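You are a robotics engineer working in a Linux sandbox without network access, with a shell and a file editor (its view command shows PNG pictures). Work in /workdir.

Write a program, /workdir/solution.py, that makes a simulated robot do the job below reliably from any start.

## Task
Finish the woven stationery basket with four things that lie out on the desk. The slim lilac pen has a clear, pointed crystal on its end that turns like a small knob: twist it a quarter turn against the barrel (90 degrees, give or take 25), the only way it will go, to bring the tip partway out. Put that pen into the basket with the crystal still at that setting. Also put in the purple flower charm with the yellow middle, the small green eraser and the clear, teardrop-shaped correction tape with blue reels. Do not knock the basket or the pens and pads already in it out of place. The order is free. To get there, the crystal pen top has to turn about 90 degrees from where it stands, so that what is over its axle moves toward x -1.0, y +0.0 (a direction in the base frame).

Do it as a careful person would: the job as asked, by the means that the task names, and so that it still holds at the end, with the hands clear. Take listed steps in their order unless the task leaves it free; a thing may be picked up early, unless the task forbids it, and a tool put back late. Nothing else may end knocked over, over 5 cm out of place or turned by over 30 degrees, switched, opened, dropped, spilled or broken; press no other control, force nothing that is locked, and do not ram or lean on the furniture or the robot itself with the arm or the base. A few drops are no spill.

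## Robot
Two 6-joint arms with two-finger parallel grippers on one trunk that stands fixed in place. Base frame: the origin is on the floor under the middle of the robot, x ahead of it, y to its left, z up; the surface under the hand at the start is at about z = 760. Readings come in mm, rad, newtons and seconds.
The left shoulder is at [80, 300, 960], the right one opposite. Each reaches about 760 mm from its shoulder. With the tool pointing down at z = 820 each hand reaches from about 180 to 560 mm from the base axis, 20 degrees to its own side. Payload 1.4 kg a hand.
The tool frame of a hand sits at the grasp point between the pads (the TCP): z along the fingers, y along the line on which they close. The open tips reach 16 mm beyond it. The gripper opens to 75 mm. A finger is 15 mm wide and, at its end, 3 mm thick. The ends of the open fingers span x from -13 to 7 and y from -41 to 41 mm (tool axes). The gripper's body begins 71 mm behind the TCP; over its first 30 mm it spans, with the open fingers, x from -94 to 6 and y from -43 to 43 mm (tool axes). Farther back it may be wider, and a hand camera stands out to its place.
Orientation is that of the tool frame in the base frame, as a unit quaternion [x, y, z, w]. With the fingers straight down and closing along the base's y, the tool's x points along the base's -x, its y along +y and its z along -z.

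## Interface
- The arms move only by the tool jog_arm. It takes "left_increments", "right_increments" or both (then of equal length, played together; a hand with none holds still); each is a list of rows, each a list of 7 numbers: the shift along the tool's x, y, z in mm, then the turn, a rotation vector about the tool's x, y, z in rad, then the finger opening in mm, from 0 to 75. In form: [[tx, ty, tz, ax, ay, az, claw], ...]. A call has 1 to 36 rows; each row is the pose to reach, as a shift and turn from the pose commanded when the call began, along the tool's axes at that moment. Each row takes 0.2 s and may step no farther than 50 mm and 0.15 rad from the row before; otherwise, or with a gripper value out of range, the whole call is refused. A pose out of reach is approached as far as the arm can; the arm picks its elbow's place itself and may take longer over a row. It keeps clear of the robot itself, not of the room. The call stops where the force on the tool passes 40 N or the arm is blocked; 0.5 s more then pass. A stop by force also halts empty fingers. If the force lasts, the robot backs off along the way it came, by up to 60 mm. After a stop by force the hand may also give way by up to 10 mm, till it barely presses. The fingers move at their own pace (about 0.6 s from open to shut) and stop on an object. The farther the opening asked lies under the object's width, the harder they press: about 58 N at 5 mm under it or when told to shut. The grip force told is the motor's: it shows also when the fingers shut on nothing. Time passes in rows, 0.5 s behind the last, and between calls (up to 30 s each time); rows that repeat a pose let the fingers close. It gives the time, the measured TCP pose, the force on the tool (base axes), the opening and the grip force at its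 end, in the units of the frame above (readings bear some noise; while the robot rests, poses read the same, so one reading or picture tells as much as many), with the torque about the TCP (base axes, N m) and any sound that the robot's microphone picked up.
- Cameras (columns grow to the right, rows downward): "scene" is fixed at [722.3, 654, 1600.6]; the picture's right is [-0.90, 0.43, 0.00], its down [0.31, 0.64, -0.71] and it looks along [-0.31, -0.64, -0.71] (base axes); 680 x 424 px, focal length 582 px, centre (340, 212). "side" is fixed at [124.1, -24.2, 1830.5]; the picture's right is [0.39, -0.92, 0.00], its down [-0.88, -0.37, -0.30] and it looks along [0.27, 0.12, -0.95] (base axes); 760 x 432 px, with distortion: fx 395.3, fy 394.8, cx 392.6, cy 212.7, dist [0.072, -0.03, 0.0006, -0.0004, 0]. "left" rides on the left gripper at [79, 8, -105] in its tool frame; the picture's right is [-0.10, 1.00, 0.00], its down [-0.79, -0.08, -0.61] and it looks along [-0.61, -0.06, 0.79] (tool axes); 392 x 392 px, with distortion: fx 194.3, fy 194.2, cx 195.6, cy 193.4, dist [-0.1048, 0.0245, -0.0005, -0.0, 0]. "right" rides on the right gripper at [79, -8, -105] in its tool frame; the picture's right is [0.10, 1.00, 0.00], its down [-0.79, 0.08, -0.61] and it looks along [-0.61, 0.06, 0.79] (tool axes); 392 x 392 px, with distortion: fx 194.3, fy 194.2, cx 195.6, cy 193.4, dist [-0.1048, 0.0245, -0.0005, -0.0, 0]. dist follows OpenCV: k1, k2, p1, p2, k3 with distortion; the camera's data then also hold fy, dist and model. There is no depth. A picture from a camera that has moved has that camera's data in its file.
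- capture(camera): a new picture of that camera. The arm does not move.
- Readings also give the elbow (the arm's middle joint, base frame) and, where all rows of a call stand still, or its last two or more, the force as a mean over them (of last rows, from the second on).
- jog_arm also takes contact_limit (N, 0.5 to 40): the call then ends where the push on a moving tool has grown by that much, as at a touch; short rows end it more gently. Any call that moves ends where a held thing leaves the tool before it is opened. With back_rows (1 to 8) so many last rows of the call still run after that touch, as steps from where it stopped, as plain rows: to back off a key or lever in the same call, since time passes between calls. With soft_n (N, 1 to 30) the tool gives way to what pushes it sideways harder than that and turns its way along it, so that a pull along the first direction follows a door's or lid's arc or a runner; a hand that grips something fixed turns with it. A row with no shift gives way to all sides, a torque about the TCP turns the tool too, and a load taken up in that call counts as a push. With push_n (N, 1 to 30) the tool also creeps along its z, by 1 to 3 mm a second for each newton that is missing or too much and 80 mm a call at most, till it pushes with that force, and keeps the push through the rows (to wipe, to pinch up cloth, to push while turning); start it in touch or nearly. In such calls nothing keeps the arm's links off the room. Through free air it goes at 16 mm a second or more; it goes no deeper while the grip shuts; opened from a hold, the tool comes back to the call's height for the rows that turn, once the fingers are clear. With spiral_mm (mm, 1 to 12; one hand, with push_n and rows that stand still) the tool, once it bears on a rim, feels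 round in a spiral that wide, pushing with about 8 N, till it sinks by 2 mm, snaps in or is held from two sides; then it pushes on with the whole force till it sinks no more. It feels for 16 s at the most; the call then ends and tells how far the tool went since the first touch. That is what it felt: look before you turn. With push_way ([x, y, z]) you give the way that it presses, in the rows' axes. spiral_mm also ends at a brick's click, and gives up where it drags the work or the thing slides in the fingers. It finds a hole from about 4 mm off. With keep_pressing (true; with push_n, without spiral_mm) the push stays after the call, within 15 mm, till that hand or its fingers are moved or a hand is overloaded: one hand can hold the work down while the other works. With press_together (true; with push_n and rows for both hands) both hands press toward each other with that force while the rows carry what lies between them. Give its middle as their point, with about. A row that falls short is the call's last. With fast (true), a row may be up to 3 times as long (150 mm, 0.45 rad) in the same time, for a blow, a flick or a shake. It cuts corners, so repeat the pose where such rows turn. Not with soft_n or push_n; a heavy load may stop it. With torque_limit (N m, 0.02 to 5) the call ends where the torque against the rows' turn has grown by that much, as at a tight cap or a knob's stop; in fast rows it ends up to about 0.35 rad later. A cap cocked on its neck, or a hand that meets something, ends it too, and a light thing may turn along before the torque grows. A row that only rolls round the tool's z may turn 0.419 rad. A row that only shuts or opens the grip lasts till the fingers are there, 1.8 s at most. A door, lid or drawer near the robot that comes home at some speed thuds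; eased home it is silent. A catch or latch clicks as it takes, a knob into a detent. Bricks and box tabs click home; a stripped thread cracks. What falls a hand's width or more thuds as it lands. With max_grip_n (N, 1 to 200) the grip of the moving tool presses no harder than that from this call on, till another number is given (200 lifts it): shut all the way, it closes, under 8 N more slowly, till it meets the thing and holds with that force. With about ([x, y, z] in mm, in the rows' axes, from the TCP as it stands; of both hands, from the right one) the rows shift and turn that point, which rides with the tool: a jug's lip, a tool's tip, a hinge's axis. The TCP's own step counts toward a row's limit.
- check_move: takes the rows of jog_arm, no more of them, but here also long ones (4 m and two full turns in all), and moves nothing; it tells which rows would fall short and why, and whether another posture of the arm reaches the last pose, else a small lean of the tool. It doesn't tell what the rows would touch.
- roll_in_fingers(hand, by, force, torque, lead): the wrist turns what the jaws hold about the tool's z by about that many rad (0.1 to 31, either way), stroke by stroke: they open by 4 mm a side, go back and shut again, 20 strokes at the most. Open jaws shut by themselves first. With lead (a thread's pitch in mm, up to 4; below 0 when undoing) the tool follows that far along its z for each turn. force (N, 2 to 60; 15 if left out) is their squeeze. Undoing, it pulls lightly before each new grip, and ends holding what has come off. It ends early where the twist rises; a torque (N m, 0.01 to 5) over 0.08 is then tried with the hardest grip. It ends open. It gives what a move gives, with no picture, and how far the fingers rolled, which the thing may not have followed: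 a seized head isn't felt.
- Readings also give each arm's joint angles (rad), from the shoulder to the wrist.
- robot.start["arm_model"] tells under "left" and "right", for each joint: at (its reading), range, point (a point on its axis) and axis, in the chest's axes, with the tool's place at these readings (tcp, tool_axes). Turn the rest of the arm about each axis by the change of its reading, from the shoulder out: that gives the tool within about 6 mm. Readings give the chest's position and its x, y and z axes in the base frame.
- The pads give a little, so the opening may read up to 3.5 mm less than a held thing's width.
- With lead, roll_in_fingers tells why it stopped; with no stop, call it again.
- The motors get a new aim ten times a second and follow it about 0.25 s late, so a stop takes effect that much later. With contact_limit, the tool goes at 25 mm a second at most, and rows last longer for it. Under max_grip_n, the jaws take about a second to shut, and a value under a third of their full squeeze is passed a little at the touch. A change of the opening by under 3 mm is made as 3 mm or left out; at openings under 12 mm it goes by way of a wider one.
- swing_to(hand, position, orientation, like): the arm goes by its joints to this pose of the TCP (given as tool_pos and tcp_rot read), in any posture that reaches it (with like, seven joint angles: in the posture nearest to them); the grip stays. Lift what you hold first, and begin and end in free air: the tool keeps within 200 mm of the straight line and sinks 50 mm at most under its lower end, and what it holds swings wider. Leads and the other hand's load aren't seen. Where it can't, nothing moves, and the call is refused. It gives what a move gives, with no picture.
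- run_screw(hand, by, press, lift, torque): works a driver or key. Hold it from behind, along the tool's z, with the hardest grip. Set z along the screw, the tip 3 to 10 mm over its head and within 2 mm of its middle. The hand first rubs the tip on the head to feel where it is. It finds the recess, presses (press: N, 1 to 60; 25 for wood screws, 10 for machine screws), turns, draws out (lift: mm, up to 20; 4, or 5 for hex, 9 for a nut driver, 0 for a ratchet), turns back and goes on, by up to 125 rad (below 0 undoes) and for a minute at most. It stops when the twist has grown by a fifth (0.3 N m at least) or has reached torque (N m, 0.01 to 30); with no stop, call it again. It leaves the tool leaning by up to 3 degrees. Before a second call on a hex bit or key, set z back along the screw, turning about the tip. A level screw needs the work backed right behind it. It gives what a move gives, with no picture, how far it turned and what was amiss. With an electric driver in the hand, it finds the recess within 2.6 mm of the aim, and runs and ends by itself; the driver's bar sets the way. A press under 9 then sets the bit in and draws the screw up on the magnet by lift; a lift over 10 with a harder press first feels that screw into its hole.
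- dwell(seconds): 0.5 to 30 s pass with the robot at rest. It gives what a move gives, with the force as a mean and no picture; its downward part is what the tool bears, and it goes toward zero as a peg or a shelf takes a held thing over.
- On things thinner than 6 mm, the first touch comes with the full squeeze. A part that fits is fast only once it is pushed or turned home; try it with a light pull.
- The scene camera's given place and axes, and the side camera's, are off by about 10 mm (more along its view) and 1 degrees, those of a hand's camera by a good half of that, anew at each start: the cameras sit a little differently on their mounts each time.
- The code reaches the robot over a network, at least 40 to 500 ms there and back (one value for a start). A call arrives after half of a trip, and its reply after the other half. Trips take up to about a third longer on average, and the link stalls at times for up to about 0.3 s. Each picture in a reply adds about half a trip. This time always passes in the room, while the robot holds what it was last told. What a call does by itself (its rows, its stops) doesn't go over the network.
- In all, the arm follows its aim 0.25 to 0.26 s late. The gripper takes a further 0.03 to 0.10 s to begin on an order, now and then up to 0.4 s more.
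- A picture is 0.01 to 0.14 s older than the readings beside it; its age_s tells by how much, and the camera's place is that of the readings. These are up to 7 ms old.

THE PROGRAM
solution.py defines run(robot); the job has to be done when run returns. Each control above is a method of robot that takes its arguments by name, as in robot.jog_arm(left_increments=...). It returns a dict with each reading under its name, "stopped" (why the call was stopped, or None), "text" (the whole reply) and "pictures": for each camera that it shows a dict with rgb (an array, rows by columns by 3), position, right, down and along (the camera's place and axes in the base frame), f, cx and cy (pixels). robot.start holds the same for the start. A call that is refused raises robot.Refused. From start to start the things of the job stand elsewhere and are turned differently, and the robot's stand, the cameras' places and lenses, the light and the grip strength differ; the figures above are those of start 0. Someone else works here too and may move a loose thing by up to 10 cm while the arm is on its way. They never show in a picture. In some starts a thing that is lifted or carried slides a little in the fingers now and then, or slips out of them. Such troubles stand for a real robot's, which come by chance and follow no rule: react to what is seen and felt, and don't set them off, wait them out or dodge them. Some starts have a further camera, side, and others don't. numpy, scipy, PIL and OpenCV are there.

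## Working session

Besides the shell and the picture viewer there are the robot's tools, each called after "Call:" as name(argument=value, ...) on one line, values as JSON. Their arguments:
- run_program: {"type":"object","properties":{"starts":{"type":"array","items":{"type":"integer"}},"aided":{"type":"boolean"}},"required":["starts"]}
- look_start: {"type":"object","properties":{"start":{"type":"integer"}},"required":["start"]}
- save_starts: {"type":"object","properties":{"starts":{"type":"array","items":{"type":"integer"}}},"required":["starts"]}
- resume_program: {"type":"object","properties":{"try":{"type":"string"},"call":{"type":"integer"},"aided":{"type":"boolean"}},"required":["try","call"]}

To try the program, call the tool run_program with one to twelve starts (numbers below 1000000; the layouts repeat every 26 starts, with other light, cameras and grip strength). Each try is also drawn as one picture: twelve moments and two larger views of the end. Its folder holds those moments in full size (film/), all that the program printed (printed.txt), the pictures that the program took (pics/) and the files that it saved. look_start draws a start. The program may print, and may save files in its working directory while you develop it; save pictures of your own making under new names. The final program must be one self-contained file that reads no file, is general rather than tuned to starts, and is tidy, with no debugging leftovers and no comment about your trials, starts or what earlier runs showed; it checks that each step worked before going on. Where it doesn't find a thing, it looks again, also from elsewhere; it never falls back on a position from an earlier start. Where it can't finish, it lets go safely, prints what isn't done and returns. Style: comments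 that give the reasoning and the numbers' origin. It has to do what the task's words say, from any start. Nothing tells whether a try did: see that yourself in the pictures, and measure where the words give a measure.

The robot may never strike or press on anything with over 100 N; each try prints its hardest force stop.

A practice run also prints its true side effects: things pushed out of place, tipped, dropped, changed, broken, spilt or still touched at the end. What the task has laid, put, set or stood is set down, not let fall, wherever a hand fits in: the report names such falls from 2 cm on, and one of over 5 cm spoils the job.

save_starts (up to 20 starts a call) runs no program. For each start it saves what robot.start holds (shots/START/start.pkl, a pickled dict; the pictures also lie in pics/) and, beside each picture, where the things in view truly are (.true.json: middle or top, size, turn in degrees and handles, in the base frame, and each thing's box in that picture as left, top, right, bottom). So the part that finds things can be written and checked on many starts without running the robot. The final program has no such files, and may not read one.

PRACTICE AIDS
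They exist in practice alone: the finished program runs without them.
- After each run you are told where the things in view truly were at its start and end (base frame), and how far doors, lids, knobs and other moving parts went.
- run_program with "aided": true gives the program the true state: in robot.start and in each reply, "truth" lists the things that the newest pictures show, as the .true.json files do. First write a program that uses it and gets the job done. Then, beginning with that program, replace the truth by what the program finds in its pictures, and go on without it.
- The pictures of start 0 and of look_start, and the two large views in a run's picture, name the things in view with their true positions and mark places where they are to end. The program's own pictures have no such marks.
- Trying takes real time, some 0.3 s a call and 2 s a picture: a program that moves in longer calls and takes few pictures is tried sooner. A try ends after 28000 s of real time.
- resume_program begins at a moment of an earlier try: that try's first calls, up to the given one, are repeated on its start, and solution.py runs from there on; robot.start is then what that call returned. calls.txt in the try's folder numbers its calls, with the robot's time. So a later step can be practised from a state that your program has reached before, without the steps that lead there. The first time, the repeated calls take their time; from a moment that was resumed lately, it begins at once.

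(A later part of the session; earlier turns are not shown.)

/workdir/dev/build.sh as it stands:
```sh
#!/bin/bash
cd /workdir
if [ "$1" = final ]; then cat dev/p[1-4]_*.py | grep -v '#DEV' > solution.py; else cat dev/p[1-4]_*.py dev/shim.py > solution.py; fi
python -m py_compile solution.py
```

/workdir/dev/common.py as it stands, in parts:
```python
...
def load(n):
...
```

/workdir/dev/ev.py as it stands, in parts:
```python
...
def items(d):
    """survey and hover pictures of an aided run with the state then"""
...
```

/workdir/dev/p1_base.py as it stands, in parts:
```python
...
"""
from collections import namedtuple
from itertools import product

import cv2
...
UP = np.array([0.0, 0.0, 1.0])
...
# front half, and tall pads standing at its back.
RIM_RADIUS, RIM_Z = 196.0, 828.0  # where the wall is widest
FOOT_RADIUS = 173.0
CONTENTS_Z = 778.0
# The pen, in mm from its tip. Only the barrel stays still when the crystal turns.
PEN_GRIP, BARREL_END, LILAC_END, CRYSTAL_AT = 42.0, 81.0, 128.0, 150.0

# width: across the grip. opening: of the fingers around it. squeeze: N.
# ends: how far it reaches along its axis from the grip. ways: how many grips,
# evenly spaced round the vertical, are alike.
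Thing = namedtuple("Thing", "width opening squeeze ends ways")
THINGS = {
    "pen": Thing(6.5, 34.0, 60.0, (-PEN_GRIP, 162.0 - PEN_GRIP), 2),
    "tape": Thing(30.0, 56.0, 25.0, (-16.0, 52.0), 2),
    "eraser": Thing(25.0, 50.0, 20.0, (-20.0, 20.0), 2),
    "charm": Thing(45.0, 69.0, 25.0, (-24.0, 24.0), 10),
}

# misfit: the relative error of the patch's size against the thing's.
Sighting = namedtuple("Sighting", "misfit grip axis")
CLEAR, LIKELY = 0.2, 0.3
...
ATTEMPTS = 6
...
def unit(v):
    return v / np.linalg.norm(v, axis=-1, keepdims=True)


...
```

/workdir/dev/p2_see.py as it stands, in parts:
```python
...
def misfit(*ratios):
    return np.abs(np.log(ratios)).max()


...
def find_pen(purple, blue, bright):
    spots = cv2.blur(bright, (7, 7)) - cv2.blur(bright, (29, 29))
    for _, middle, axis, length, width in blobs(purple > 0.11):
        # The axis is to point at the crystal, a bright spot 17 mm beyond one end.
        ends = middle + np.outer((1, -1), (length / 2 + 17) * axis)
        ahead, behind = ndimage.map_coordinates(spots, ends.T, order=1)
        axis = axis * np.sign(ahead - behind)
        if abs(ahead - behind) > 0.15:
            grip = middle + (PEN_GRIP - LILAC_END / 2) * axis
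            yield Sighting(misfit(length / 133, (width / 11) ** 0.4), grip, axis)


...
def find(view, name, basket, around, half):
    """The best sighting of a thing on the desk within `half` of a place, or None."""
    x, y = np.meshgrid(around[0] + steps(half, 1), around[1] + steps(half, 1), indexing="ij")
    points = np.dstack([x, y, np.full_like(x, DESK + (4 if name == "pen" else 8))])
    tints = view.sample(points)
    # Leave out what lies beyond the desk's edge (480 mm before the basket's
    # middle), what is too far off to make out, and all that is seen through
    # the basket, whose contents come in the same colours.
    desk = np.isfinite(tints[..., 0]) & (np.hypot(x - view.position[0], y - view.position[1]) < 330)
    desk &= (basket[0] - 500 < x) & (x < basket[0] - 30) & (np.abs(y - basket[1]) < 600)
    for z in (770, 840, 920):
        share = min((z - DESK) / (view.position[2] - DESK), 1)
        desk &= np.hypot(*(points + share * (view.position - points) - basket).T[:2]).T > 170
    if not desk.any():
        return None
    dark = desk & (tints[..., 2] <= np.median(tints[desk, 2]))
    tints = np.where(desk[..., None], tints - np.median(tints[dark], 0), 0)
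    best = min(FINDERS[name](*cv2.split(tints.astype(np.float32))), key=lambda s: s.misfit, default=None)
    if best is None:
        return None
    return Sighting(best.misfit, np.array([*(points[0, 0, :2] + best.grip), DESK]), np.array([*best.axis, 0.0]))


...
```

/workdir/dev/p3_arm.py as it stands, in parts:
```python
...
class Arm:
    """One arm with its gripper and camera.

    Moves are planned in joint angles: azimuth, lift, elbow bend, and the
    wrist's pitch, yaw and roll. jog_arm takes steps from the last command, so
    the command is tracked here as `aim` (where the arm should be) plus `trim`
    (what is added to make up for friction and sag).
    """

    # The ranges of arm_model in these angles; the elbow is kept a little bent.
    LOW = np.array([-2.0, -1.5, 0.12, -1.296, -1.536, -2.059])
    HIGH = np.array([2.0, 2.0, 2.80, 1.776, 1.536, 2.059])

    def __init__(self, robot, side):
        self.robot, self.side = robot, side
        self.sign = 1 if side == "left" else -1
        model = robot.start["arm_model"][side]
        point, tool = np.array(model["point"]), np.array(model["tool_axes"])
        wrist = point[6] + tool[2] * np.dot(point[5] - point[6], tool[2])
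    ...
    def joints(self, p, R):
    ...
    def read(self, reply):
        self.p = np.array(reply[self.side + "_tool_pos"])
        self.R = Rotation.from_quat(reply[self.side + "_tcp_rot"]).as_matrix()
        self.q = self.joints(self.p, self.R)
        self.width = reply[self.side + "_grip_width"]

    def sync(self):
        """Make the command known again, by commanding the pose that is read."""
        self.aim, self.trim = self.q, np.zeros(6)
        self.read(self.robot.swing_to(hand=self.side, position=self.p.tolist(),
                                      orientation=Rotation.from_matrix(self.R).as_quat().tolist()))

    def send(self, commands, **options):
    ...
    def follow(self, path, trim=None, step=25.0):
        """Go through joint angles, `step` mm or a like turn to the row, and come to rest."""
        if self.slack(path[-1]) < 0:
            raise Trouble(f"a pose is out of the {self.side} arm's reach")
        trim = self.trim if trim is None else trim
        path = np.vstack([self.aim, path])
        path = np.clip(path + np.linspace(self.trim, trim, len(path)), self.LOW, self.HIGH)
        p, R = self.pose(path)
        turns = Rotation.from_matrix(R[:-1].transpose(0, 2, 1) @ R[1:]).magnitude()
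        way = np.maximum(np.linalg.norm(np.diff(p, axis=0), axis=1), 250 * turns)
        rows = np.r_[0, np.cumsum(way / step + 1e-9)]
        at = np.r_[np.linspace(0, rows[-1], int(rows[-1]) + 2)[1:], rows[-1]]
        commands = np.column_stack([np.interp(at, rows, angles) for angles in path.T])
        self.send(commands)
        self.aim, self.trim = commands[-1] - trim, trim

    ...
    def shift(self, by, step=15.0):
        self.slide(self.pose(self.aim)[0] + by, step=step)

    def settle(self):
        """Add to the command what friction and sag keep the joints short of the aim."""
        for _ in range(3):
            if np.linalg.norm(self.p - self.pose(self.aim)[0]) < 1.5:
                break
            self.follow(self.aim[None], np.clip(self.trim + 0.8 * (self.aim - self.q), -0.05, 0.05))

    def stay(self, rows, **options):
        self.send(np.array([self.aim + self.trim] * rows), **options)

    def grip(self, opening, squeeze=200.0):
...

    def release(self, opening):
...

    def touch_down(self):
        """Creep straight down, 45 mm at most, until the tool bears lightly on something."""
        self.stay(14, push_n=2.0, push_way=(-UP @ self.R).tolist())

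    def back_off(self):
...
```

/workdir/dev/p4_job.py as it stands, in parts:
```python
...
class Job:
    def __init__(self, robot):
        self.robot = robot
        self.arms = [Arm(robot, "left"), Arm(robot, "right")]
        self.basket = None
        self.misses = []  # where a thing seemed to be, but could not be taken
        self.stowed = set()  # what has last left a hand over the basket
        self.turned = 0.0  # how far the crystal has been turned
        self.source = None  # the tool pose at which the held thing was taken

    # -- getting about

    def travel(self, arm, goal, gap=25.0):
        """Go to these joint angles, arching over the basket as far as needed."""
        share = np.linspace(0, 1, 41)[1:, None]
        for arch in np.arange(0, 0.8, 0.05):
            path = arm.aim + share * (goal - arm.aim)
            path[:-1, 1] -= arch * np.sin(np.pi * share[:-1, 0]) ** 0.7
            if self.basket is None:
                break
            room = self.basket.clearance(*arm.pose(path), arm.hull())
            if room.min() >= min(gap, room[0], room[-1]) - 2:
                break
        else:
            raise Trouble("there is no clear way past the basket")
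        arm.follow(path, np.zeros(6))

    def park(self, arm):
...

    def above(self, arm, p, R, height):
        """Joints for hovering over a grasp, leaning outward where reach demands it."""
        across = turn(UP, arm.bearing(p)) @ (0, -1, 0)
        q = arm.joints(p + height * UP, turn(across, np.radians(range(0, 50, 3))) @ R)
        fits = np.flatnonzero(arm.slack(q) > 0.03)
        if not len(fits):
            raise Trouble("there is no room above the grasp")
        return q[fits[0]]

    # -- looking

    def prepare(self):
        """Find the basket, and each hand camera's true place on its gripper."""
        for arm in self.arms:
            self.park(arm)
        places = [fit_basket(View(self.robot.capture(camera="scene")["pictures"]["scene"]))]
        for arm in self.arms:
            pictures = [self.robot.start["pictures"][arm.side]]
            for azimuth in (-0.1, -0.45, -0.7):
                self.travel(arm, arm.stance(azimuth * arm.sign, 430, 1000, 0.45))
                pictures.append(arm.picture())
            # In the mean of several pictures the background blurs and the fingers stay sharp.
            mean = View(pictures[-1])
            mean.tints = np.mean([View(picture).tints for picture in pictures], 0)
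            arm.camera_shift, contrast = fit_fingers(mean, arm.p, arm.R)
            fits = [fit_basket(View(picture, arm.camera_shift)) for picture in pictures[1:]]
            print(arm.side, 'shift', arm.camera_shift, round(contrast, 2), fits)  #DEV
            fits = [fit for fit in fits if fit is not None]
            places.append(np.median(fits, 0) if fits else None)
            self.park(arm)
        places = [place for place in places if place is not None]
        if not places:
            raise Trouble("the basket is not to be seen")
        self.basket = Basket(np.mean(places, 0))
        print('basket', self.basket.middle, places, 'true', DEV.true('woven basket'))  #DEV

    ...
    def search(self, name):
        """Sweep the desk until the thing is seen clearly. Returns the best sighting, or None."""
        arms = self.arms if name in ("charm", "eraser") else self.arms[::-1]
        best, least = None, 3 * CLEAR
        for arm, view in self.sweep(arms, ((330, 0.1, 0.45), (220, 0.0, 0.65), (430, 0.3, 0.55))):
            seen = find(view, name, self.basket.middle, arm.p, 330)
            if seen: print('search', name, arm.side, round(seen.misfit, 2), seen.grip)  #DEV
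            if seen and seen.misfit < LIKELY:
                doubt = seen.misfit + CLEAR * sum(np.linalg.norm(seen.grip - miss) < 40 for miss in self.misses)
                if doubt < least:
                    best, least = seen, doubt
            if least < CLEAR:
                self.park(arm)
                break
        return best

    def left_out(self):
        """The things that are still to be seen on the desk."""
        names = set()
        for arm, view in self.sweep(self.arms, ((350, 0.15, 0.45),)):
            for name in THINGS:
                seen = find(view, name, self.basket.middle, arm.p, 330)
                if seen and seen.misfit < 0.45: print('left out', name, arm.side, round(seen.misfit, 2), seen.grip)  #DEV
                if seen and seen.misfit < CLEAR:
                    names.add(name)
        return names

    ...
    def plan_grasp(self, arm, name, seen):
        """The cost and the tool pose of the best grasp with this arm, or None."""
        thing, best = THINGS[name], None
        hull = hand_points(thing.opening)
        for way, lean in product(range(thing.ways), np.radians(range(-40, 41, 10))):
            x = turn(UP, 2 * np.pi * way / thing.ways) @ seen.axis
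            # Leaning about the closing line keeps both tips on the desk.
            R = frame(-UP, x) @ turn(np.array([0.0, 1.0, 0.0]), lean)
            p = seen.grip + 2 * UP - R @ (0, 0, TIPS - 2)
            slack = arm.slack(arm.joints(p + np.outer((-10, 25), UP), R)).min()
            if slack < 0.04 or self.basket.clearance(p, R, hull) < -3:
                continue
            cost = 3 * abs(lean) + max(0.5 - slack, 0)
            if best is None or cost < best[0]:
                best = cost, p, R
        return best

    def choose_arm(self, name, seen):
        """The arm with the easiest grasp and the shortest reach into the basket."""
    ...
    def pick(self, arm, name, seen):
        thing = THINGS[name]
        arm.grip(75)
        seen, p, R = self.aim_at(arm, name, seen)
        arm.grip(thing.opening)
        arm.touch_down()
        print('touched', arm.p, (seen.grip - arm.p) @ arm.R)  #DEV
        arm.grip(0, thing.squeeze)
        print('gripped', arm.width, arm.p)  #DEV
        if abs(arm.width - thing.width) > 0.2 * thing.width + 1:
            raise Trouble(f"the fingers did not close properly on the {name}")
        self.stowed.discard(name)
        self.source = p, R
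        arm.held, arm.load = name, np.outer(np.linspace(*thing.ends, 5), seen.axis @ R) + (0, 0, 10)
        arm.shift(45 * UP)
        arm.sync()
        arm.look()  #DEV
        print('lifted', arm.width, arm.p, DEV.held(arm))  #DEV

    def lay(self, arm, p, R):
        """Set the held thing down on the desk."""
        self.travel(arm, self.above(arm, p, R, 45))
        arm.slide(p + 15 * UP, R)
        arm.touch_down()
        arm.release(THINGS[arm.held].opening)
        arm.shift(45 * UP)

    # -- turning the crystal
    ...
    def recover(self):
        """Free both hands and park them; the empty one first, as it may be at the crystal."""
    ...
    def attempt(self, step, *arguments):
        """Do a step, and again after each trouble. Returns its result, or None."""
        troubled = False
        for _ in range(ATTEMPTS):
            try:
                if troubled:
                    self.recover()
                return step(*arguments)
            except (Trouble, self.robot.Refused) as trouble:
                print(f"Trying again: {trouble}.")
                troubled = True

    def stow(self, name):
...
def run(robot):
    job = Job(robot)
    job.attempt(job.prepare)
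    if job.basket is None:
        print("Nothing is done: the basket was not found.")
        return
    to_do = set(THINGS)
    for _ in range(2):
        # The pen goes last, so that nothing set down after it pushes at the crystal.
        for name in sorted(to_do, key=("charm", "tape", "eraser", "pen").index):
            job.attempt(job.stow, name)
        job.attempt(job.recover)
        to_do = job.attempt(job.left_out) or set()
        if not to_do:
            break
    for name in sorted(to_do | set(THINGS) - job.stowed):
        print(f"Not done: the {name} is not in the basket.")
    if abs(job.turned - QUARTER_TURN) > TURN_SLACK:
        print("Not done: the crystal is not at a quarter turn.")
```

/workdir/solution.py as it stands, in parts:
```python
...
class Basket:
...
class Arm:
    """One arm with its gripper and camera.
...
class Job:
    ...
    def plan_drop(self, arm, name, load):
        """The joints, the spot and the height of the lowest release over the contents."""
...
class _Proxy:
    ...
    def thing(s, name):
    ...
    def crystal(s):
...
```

```bash
cd /workdir; grep -n -i "stopped\|Trying\|drop\|low \|PLACED" runs/014_start17/printed.txt | cut -c1-200 | head -50; echo; grep -n -i "stopped\|Trying\|drop\|PLACED" runs/014_start25/printed.txt | cut -c1-200 | head -40; echo;  grep -n -i "stopped\|Trying\|drop\|PLACED" runs/014_start1/printed.txt | cut -c1-200 | head -40
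```

```text
12:drop charm left [-20.  45.   0.] 56 [-26.4  82.5  11.5  29.8 -11.5  87.6]
13:   [stopped] 44 stopped in row 2 (left hand): the force on the tool passed its limit at 40 N (the readings are from after the stop); the commanded pose is now the measured one
14:Trying again: stopped in row 2 (left hand): the force on the tool passed its limit at 40 N (the readings are from after the stop); the commanded pose is now the measured one.
25:Trying again: the hand does not come to rest over the charm.
34:drop charm left [-20.  45.   0.] 56 [-26.4  82.5  11.5  29.8 -11.5  87.6]
35:   [stopped] 131 stopped in row 5 (left hand): the force on the tool passed its limit at 40 N (the readings are from after the stop); the commanded pose is now the measured one
36:Trying again: stopped in row 5 (left hand): the force on the tool passed its limit at 40 N (the readings are from after the stop); the commanded pose is now the measured one.
45:drop charm left [-20.  45.   0.] 56 [-26.4  82.5  11.5  29.8 -11.5  87.6]
46:   [stopped] 169 stopped in row 2 (left hand): the force on the tool passed its limit at 40 N (the readings are from after the stop); the commanded pose is now the measured one
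47:Trying again: stopped in row 2 (left hand): the force on the tool passed its limit at 40 N (the readings are from after the stop); the commanded pose is now the measured one.
57:Trying again: the hand does not come to rest over the charm.
66:drop charm left [-20.  45.   0.] 56 [-26.4  82.5  11.5  29.8 -11.5  87.6]
67:   [stopped] 253 stopped in row 5 (left hand): the force on the tool passed its limit at 40 N (the readings are from after the stop); the commanded pose is now the measured one
68:Trying again: stopped in row 5 (left hand): the force on the tool passed its limit at 40 N (the readings are from after the stop); the commanded pose is now the measured one.
75:drop tape right [-60.  15.   0.] 19 [17.5 78.9 13.  51.   0.6 79.2]
76:low [697.4 -60.3 905.3] [10.  -5.  87.1] #280 true [703. -59. 892.] in tool [ 0.7 -5.4 13.4] 
78:Trying again: the tape does not get down into the basket.
79:Trying again: there is no room above the grasp.
80:Trying again: it found no way there; nothing moved.
81:Trying again: it found no way there; nothing moved.
82:Trying again: it found no way there; nothing moved.
83:Trying again: it found no way there; nothing moved.
91:drop eraser left [-40.  30.   0.] 48 [-28.8  81.4  12.3  33.9  -9.1  86.9]
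92:low [719.8  -4.8 942.4] [13.5 30.5 96. ] #308 true [735.  10. 911.] in tool [ 26.8 -19.4  18.5] 
94:Trying again: the eraser does not get down into the basket.
95:Trying again: it found no way there; nothing moved.
96:Trying again: it found no way there; nothing moved.
97:Trying again: it found no way there; nothing moved.
98:Trying again: it found no way there; nothing moved.
99:Trying again: it found no way there; nothing moved.
110:Trying again: the hand does not come to rest over the pen.
111:Trying again: there is no room above the grasp.
112:Trying again: there is no room above the grasp.
113:Trying again: there is no room above the grasp.
114:Trying again: there is no room above the grasp.
115:Trying again: there is no room above the grasp.
116:Trying again: there is no room above the grasp.
117:Trying again: there is no room above the grasp.
118:Trying again: there is no room above the grasp.
119:Trying again: there is no room above the grasp.
120:Trying again: there is no room above the grasp.
121:Trying again: there is no room above the grasp.
139:drop charm left [-20.  45.   0.] 56 [-26.4  82.5  11.5  29.8 -11.5  87.6]
140:   [stopped] 420 stopped in row 2 (left hand): the force on the tool passed its limit at 40 N (the readings are from after the stop); the commanded pose is now the measured one
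141:Trying again: stopped in row 2 (left hand): the force on the tool passed its limit at 40 N (the readings are from after the stop); the commanded pose is now the measured one.
142:Trying again: there is no room above the grasp.
143:Trying again: there is no room above the grasp.
144:Trying again: there is no room above the grasp.
145:Trying again: there is no room above the grasp.
146:Trying again: there is no room above the grasp.

11:drop charm left [-50.  30.   0.] 20 [-27.7  74.8  16.4  60.2  -4.8  78.7]
14:PLACED charm left planned 20 moved [  7.   3. -20.] rel [-34.  25. -33.]
21:drop tape right [-50.  30.   0.] 16 [ 26.   78.   14.1  58.9  -0.3 110.6]
24:PLACED tape right planned 16 moved [ 7.  6. -6.] rel [-18.  43. -21.]
31:drop eraser left [-70.  15.   0.] 14 [-26.1  76.1  13.1  68.   10.5 -93.4]
34:PLACED eraser left planned 14 moved [ 2.  4. -6.] rel [-53.  21. -28.]
42:Trying again: the pen is not where it was seen.
54:Trying again: the pen is not where it was seen.
66:Trying again: the pen is not where it was seen.
76:Trying again: the pen is not to be seen on the desk.
86:Trying again: the pen is not to be seen on the desk.
96:Trying again: the pen is not to be seen on the desk.
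109:Trying again: the pen is not to be seen on the desk.
119:Trying again: the pen is not to be seen on the desk.
129:Trying again: the pen is not to be seen on the desk.
139:Trying again: the pen is not to be seen on the desk.
149:Trying again: the pen is not to be seen on the desk.
159:Trying again: the pen is not to be seen on the desk.

10:Trying again: a pose is out of the right arm's reach.
16:Trying again: a pose is out of the right arm's reach.
17:Trying again: a pose is out of the right arm's reach.
24:drop charm right [-50.  30.   0.] 25 [17.  79.9 14.5 45.5  9.3 89.1]
27:PLACED charm right planned 25 moved [  8.   3. -21.] rel [-19.  24. -33.]
34:drop tape right [-60.  15.   0.] 19 [18.3 77.5 15.9 49.5  0.6 79.2]
37:PLACED tape right planned 19 moved [ 5.  3. -3.] rel [-38.  24. -22.]
44:drop eraser left [-30.  30.   0.] 44 [-27.9  81.8  12.5  33.3  -9.4  87.2]
47:PLACED eraser left planned 44 moved [ 10.  -6. -21.] rel [ -9.  13. -22.]
52:Trying again: the pen is not where it was seen.
63:Trying again: the pen is not where it was seen.
74:Trying again: the pen is not where it was seen.
83:Trying again: the pen is not to be seen on the desk.
92:Trying again: the pen is not to be seen on the desk.
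101:Trying again: the pen is not to be seen on the desk.
112:Trying again: the pen is not to be seen on the desk.
121:Trying again: the pen is not to be seen on the desk.
130:Trying again: the pen is not to be seen on the desk.
139:Trying again: the pen is not to be seen on the desk.
148:Trying again: the pen is not to be seen on the desk.
157:Trying again: the pen is not to be seen on the desk.
```

```bash
cd /workdir; cat > dev/t23.py <<'E'
import pickle,glob,numpy as np,os
np.set_printoptions(precision=1,suppress=True,linewidth=200)
rows=[]
for d in sorted(glob.glob('runs/0[01]*_*')):
    if not os.path.exists(d+'/log.pkl'): continue
    L=pickle.load(open(d+'/log.pkl','rb'))
    for i,(n,kw,r,tag) in enumerate(L):
        if n in('jog_arm',):
            s='left' if 'left_increments' in kw else 'right'
            b=np.degrees(r[s+'_joint angles'][3]);F=np.array(r[s+'_force'])
            rows.append((b,np.linalg.norm(F)))
            if r.get('stopped'): print(os.path.basename(d),i,tag[-40:],round(b,1),F,r['stopped'][:90], 'prev bend',round(np.degrees(L[i-1][2][s+'_joint angles'][3]),1))
rows=np.array(rows)
for lo,hi in((0,10),(10,15),(15,20),(20,25),(25,30),(30,40),(40,60),(60,180)):
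    m=(rows[:,0]>=lo)&(rows[:,0]<hi)
    if m.any():print(lo,hi,m.sum(),np.percentile(rows[m,1],[50,90,100]))
E
python dev/t23.py
```

```text
Traceback (most recent call last):
  File "/workdir/dev/t23.py", line 7, in <module>
    for i,(n,kw,r,tag) in enumerate(L):
          ^^^^^^^^^^^^
ValueError: not enough values to unpack (expected 4, got 2)
```

```bash
cd /workdir; sed -i "s#runs/0\[01\]\*_\*#runs/01*_*#" dev/t23.py; python dev/t23.py; cat > dev/t24.py <<'E'
import sys; sys.path.insert(0,'/workdir'); sys.path.insert(0,'/workdir/dev')
from common import *
import solution as S
class Fake:
    def __init__(s,st): s.start=st
    def swing_to(s,**k): return s.start
st,T=load(0)
for low,sl in ((0.12,0.08),(0.2,0.1),(0.3,0.1)):
    S.Arm.LOW[2]=low
    job=S.Job(Fake(st))
    print('LOW',low)
    for bx in (633,683,733,745):
        out=[]
        for by in (-55,-5,45):
            job.basket=S.Basket(np.array([bx,by,828.]))
            for arm in job.arms:
                load_=np.outer(np.linspace(-24,24,5),(1,0,0))+(0,0,10)
                q,spot,h=job.plan_drop(arm,'charm',load_)
                out.append('%s%d:%3d(%d,%d b%d)'%(arm.side[0],by,h,*(spot-job.basket.middle)[:2],np.degrees(q[2])))
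        print(bx,' '.join(out))
E
python dev/t24.py
```

```text
011_start2 41  stow>twist>travel>follow>send 120.1 [-0.1  0.   3.2] stopped in row 8 (right hand): the held thing left the tool; the commanded pose is now the prev bend 114.5
013_start13 122  attempt>stow>place>travel>follow>send 37.6 [1.1 1.2 0.3] stopped in row 7 (right hand): the held thing left the tool; the commanded pose is now the prev bend 36.9
014_start17 44  attempt>stow>place>settle>follow>send 27.2 [13.1 -6.6 -1.7] stopped in row 2 (left hand): the force on the tool passed its limit at 40 N (the readings prev bend 29.3
014_start17 131  attempt>stow>place>follow>send 28.0 [-5.5  2.  -4.8] stopped in row 5 (left hand): the force on the tool passed its limit at 40 N (the readings prev bend 28.9
014_start17 169  attempt>stow>place>settle>follow>send 27.7 [12.  -5.9 -0.2] stopped in row 2 (left hand): the force on the tool passed its limit at 40 N (the readings prev bend 27.8
014_start17 253  attempt>stow>place>follow>send 28.9 [ 4.7 -3.2 -0.8] stopped in row 5 (left hand): the force on the tool passed its limit at 40 N (the readings prev bend 28.8
014_start17 420  attempt>stow>place>settle>follow>send 28.5 [-7.   3.4 -2.3] stopped in row 2 (left hand): the force on the tool passed its limit at 40 N (the readings prev bend 28.0
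014_start17 509  attempt>stow>place>settle>follow>send 26.7 [10.9 -6.3 -2. ] stopped in row 2 (left hand): the force on the tool passed its limit at 40 N (the readings prev bend 27.8
014_start17 591  attempt>stow>place>settle>follow>send 27.6 [12.7 -6.9 -1.4] stopped in row 2 (left hand): the force on the tool passed its limit at 40 N (the readings prev bend 27.4
014_start17 671  attempt>stow>place>settle>follow>send 27.0 [ 9.8 -4.7 -2.1] stopped in row 1 (left hand): the force on the tool passed its limit at 40 N (the readings prev bend 25.2
15 20 3 [6.7 7.3 7.4]
20 25 24 [ 5.9 10.9 11.7]
25 30 147 [ 7.3 14.8 35.1]
30 40 160 [ 4.9 10.4 16.7]
40 60 145 [ 5.6  9.8 15.8]
60 180 2758 [ 3.   5.5 21.3]
LOW 0.12
633 l-55: 16(-50,45 b16) r-55: 15(-30,15 b19) l-5: 15(-40,15 b12) r-5: 15(-30,15 b23) l45: 15(-30,15 b28) r45: 15(-60,30 b12)
683 l-55: 23(-40,15 b12) r-55: 15(-70,0 b15) l-5: 18(-50,30 b16) r-5: 18(-60,0 b16) l45: 15(-60,30 b13) r45: 22(-40,30 b17)
733 l-55: 38(-10,45 b15) r-55: 22(-40,45 b13) l-5: 26(-40,-15 b13) r-5: 26(-40,30 b19) l45: 23(-30,45 b12) r45: 35(-40,45 b13)
745 l-55: 46(-20,60 b15) r-55: 24(-40,30 b16) l-5: 27(-10,45 b11) r-5: 27(-40,30 b14) l45: 25(-30,45 b17) r45: 42(-10,-60 b15)
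LOW 0.2
633 l-55: 16(-50,45 b16) r-55: 15(-30,15 b19) l-5: 15(-20,30 b17) r-5: 15(-30,15 b23) l45: 15(-30,15 b28) r45: 15(-70,-15 b16)
683 l-55: 23(-30,45 b22) r-55: 16(-60,45 b16) l-5: 18(-50,30 b16) r-5: 18(-60,0 b16) l45: 16(-60,15 b16) r45: 22(-40,30 b17)
733 l-55: 38(-50,-30 b16) r-55: 23(-60,15 b19) l-5: 27(-10,30 b19) r-5: 26(-40,30 b19) l45: 23(-20,60 b16) r45: 35(-30,45 b19)
745 l-55: 47(-60,-15 b17) r-55: 24(-40,30 b16) l-5: 29(-20,-45 b19) r-5: 27(-10,-45 b17) l45: 25(-30,45 b17) r45: 47(-50,15 b18)
LOW 0.3
633 l-55: 17(-50,30 b22) r-55: 15(-30,15 b41) l-5: 15(-40,30 b22) r-5: 15(-30,15 b23) l45: 15(-30,15 b28) r45: 17(-40,15 b22)
683 l-55: 23(-30,45 b22) r-55: 17(-40,30 b21) l-5: 19(-50,30 b23) r-5: 18(-60,-15 b23) l45: 16(-50,45 b23) r45: 23(-30,30 b23)
733 l-55: 45(-50,-15 b25) r-55: 23(-50,15 b22) l-5: 27(-10,45 b26) r-5: 26(-50,30 b24) l45: 25(-30,30 b24) r45: 38(-50,30 b23)
745 l-55: 51(-10,60 b23) r-55: 24(-50,45 b22) l-5: 32(-40,-30 b23) r-5: 29(-20,45 b24) l45: 27(-10,30 b26) r45: 47(-60,15 b23)
```

```bash
cd /workdir; cp -r dev dev_bak2; python - <<'E'
import re
def sub(f,a,b,n=1):
    s=open(f).read(); assert s.count(a)>=1,(f,a); assert n is None or s.count(a)==n,(f,a,s.count(a)); open(f,'w').write(s.replace(a,b))
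f='dev/p1_base.py'
sub(f,'from collections import namedtuple\n','from collections import namedtuple\nfrom contextlib import suppress\n')
sub(f,'RIM_RADIUS, RIM_Z = 196.0, 828.0','RIM_RADIUS, RIM_Z = 193.0, 828.0')
sub(f,'FOOT_RADIUS = 173.0','FOOT_RADIUS = 165.0')
sub(f,'''PEN_GRIP, BARREL_END, LILAC_END, CRYSTAL_AT = 42.0, 81.0, 128.0, 150.0
''','''PEN_GRIP, BARREL_END, LILAC_END, CRYSTAL_AT = 42.0, 81.0, 128.0, 150.0
PEN_VIEW = 58.0  # with the fingers over this point, the whole pen is in the picture
''')
sub(f,'''# evenly spaced round the vertical, are alike.
Thing = namedtuple("Thing", "width opening squeeze ends ways")
THINGS = {
    "pen": Thing(6.5, 34.0, 60.0, (-PEN_GRIP, 162.0 - PEN_GRIP), 2),
    "tape": Thing(30.0, 56.0, 25.0, (-16.0, 52.0), 2),
    "eraser": Thing(25.0, 50.0, 20.0, (-20.0, 20.0), 2),
    "charm": Thing(45.0, 69.0, 25.0, (-24.0, 24.0), 10),
}
''','''# evenly spaced round the vertical, are alike. offset: of the grip along the
# axis, from the point that the hand aims at.
Thing = namedtuple("Thing", "width opening squeeze ends ways offset")
THINGS = {
    "charm": Thing(45.0, 69.0, 25.0, (-24.0, 24.0), 10, 0.0),
    "tape": Thing(30.0, 56.0, 25.0, (-16.0, 52.0), 2, 0.0),
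    "eraser": Thing(25.0, 50.0, 20.0, (-20.0, 20.0), 2, 0.0),
    # The pen goes last, so that nothing set down after it pushes at the crystal.
    "pen": Thing(6.5, 34.0, 60.0, (-PEN_GRIP, 162.0 - PEN_GRIP), 2, PEN_GRIP - PEN_VIEW),
}
''')
sub(f,'Sighting = namedtuple("Sighting", "misfit grip axis")','Sighting = namedtuple("Sighting", "misfit point axis")')
f='dev/p2_see.py'
sub(f,'''            grip = middle + (PEN_GRIP - LILAC_END / 2) * axis
            yield Sighting(misfit(length / 133, (width / 11) ** 0.4), grip, axis)''','''            point = middle + (PEN_VIEW - LILAC_END / 2) * axis
            yield Sighting(misfit(length / 133, (width / 11) ** 0.4), point, axis)''')
sub(f,'best.grip','best.point')
f='dev/p3_arm.py'
sub(f,'''    # The ranges of arm_model in these angles; the elbow is kept a little bent.
    LOW = np.array([-2.0, -1.5, 0.12,''','''    # The ranges of arm_model in these angles. The elbow is kept bent, since in
    # a straight arm the joints' friction reads as a great force and stops it.
    LOW = np.array([-2.0, -1.5, 0.3,''')
sub(f,'''        self.read(self.robot.swing_to(hand=self.side, position=self.p.tolist(),
                                      orientation=Rotation.from_matrix(self.R).as_quat().tolist()))
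''','''        quaternion = Rotation.from_matrix(self.R).as_quat().tolist()
        with suppress(self.robot.Refused):  # the reading is near enough to get away by
            self.read(self.robot.swing_to(hand=self.side, position=self.p.tolist(),
                                          orientation=quaternion))
''')
sub(f,'''        path = np.vstack([self.aim, path])
        path = np.clip(path + np.linspace(self.trim, trim, len(path)), self.LOW, self.HIGH)
''','''        path = np.vstack([self.aim, path]) + np.linspace(self.trim, trim, len(path) + 1)
        path[1:] = np.clip(path[1:], self.LOW, self.HIGH)
''')
sub(f,'''        """Creep straight down, 45 mm at most, until the tool bears lightly on something."""
        self.stay(14, push_n=2.0, push_way=(-UP @ self.R).tolist())
''','''        """Creep straight down until the tool bears lightly on something."""
        for _ in range(6):
            before = self.p[2]
            self.stay(12, push_n=2.0, push_way=(-UP @ self.R).tolist())
            if before - self.p[2] < 3:  # in free air it sinks by 8 to 30 mm a call
                break
        self.aim = self.q
''')
f='dev/p4_job.py'
s=open(f).read().replace('seen.grip','seen.point'); open(f,'w').write(s)
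sub(f,'''        self.source = None  # the tool pose at which the held thing was taken
''','''        self.source = None  # the tool pose at which the held thing was taken
        self.troubled = False  # whether the hands have to be freed before the next step
''')
sub(f,'''        share = np.linspace(0, 1, 41)[1:, None]
        for arch''','''        arm.sync()
        share = np.linspace(0, 1, 41)[1:, None]
        for arch''')
sub(f,"        arm.follow(path, np.zeros(6))\n","        arm.follow(path)\n")
sub(f,'''        return q[fits[0]]
''','''        return q[fits[0]]

    def rise(self, arm):
        arm.follow(np.linspace(arm.aim, self.above(arm, arm.p, arm.R, 45), 10), step=15)
''')
sub(f,"best, least = None, 3 * CLEAR","best, least = None, 2 * CLEAR if name in self.stowed else np.inf")
sub(f,'''            slack = arm.slack(arm.joints(p + np.outer((-10, 25), UP), R)).min()
''','''            around = np.array([-10 * UP, 25 * UP, 25 * UP + thing.offset * seen.axis])
            slack = arm.slack(arm.joints(p + around, R)).min()
''')
sub(f,'''        arm.grip(thing.opening)
        arm.touch_down()
''','''        if thing.offset:
            arm.shift(thing.offset * seen.axis)
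            arm.settle()
        arm.grip(thing.opening)
        arm.touch_down()
''')
sub(f,"self.source = p, R\n","self.source = p + thing.offset * seen.axis, R\n")
sub(f,'''        arm.shift(45 * UP)
        arm.sync()
''','''        self.rise(arm)
''')
sub(f,'''        arm.release(THINGS[arm.held].opening)
        arm.shift(45 * UP)
''','''        arm.release(THINGS[arm.held].opening)
        self.rise(arm)
''')
sub(f,'''        troubled = False
        for _ in range(ATTEMPTS):
            try:
                if troubled:
                    self.recover()
                return step(*arguments)
            except (Trouble, self.robot.Refused) as trouble:
                print(f"Trying again: {trouble}.")
                troubled = True
''','''        for _ in range(ATTEMPTS):
            try:
                if self.troubled:
                    self.recover()
                return step(*arguments)
            except (Trouble, self.robot.Refused) as trouble:
                print(f"Trouble: {trouble}.")
                self.troubled = True
''')
sub(f,'''            self.park(arm)

    def attempt''','''            self.park(arm)
        self.troubled = False

    def attempt''')
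sub(f,'''        # The pen goes last, so that nothing set down after it pushes at the crystal.
        for name in sorted(to_do, key=("charm", "tape", "eraser", "pen").index):
            job.attempt(job.stow, name)
        job.attempt(job.recover)
''','''        for name in THINGS:
            if name in to_do:
                job.attempt(job.stow, name)
''')
sub(f,'''    for name in sorted(to_do | set''','''    job.attempt(job.recover)
    for name in sorted(to_do | set''')
E
dev/build.sh; cat > dev/t25.py <<'E'
import sys; sys.path.insert(0,'/workdir'); sys.path.insert(0,'/workdir/dev')
from common import *
import solution as S
class Fake:
    Refused=ValueError
    def __init__(s,st): s.start=st
    def swing_to(s,**k): return s.start
for n in range(26):
    st,T=load(n)
    job=S.Job(Fake(st)); b=np.array(T['woven basket']['centre']);b[2]=828;job.basket=S.Basket(b)
    out=[]
    for name in S.THINGS:
        try:
            if name=='pen':
                c=np.array(T['lilac crystal pen']['centre']);ax=S.unit((np.array(T['crystal pen top']['centre'])-c)*(1,1,0));pt=c+17*ax
            elif name=='tape':
                pt=np.array(T['correction tape supply reel']['centre']);ax=S.unit((np.array(T['correction tape takeup reel']['centre'])-pt)*(1,1,0))
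            else:
                t=T['marbled eraser' if name=='eraser' else 'flower charm'];pt=np.array(t['centre']);a=np.radians(t['yaw']+90);ax=np.array([np.cos(a),np.sin(a),0])
        except KeyError: out.append(name+' ?');continue
        pt[2]=760;seen=S.Sighting(0,pt,ax)
        pl={a.side[0]:job.plan_grasp(a,name,seen) for a in job.arms}
        arm=job.choose_arm(name,seen);_,p,R=pl[arm.side[0]];job.above(arm,p,R,85)
        out.append('%s %s[%s]'%(name,arm.side[0],' '.join('%s%.2f'%(k,v[0]) for k,v in pl.items() if v)))
    print(n,b[:2],*['%-24s'%o for o in out])
E
python dev/t25.py
```

```text
0 [683.  45.] charm l[l0.00]           tape r[l1.57 r0.00]      eraser l[l0.15 r2.41]    pen l[l0.00 r0.00]      
1 [733. -55.] charm l[l0.00 r1.05]     tape r[r0.00]            eraser l[l0.00]          pen r[l1.26 r0.00]      
2 [683.  -5.] charm l[l0.00 r0.45]     tape r[r0.00]            eraser l[l0.00]          pen r[l0.27 r0.00]      
3 [733. -55.] charm r[l0.00 r0.00]     tape r[r0.00]            eraser l[l0.02]          pen r[l1.26 r0.00]      
4 [733.  -5.] charm l[l0.00 r2.19]     tape r[r0.00]            eraser l[l0.00]          pen r[l0.70 r0.00]      
5 [683.  -5.] charm l[l0.00 r1.17]     tape r[r0.00]            eraser l[l0.00]          pen r[l0.27 r0.00]      
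6 [683.  -5.] charm r[l0.00 r0.00]     tape r[r0.00]            eraser l[l0.00]          pen r[l0.27 r0.00]      
7 [683.  -5.] charm l[l0.00 r0.28]     tape r[r0.00]            eraser l[l0.00 r1.96]    pen r[l0.27 r0.00]      
8 [683.  -5.] charm l[l0.00 r0.23]     tape r[l1.96 r0.00]      eraser l[l0.00]          pen r[l0.27 r0.00]      
9 [683.  45.] charm l[l0.00 r0.97]     tape r[l1.72 r0.06]      eraser l[l0.00]          pen l[l0.00 r0.00]      
10 [733.  45.] charm l[l0.00 r1.61]     tape r[r0.04]            eraser l[l0.00]          pen l[l0.12 r0.00]      
11 [733.  45.] charm l[l0.00 r1.80]     tape r[r0.00]            eraser l[l0.05]          pen l[l0.12 r0.00]      
12 [733.  -5.] charm l[l0.00 r1.62]     tape r[r0.00]            eraser l[l0.00]          pen r[l0.70 r0.00]      
13 [633. -55.] charm r[l0.00 r0.25]     tape r[r0.05]            eraser l[l0.00]          pen r[l0.56 r0.00]      
14 [683.  -5.] charm l[l0.00 r1.81]     tape r[l2.54 r0.00]      eraser l[l0.00]          pen r[l0.27 r0.00]      
15 [683.  -5.] charm l[l0.00 r2.09]     tape r[l2.15 r0.00]      eraser l[l0.00 r0.30]    pen r[l0.27 r0.00]      
16 [733.  -5.] charm l[l0.00 r0.36]     tape r[l1.91 r0.00]      eraser l[l0.00]          pen r[l0.70 r0.00]      
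17 [733. -55.] charm l[l0.00 r1.48]     tape r[r0.53]            eraser l[l0.04]          pen r[l1.26 r0.00]      
18 [683.  45.] charm l[l0.00]           tape r[l2.50 r0.00]      eraser l[l0.00]          pen l[l0.00 r0.00]      
19 [683.  -5.] charm l[l0.00 r1.20]     tape r[r0.00]            eraser l[l0.00 r0.78]    pen r[l0.27 r0.00]      
20 [683. -55.] charm r[l0.00 r0.34]     tape r[r0.00]            eraser l[l0.00 r1.57]    pen r[l0.87 r0.00]      
21 [633. -55.] charm r[l0.00 r0.00]     tape r[l2.54 r0.00]      eraser l[l0.00 r1.29]    pen r[l0.56 r0.00]      
22 [733.  -5.] charm r[l0.00 r0.00]     tape r[r0.00]            eraser l[l0.00 r2.30]    pen r[l0.70 r0.00]      
23 [683. -55.] charm r[l0.00 r0.00]     tape r[r0.00]            eraser l[l0.00]          pen r[l0.87 r0.00]      
24 [683.  -5.] charm l[l0.00]           tape r[r0.00]            eraser l[l0.00]          pen r[l0.27 r0.00]      
25 [683.  -5.] charm r[l0.00 r0.03]     tape r[r0.00]            eraser l[l0.28]          pen r[l0.27 r0.00]      
```

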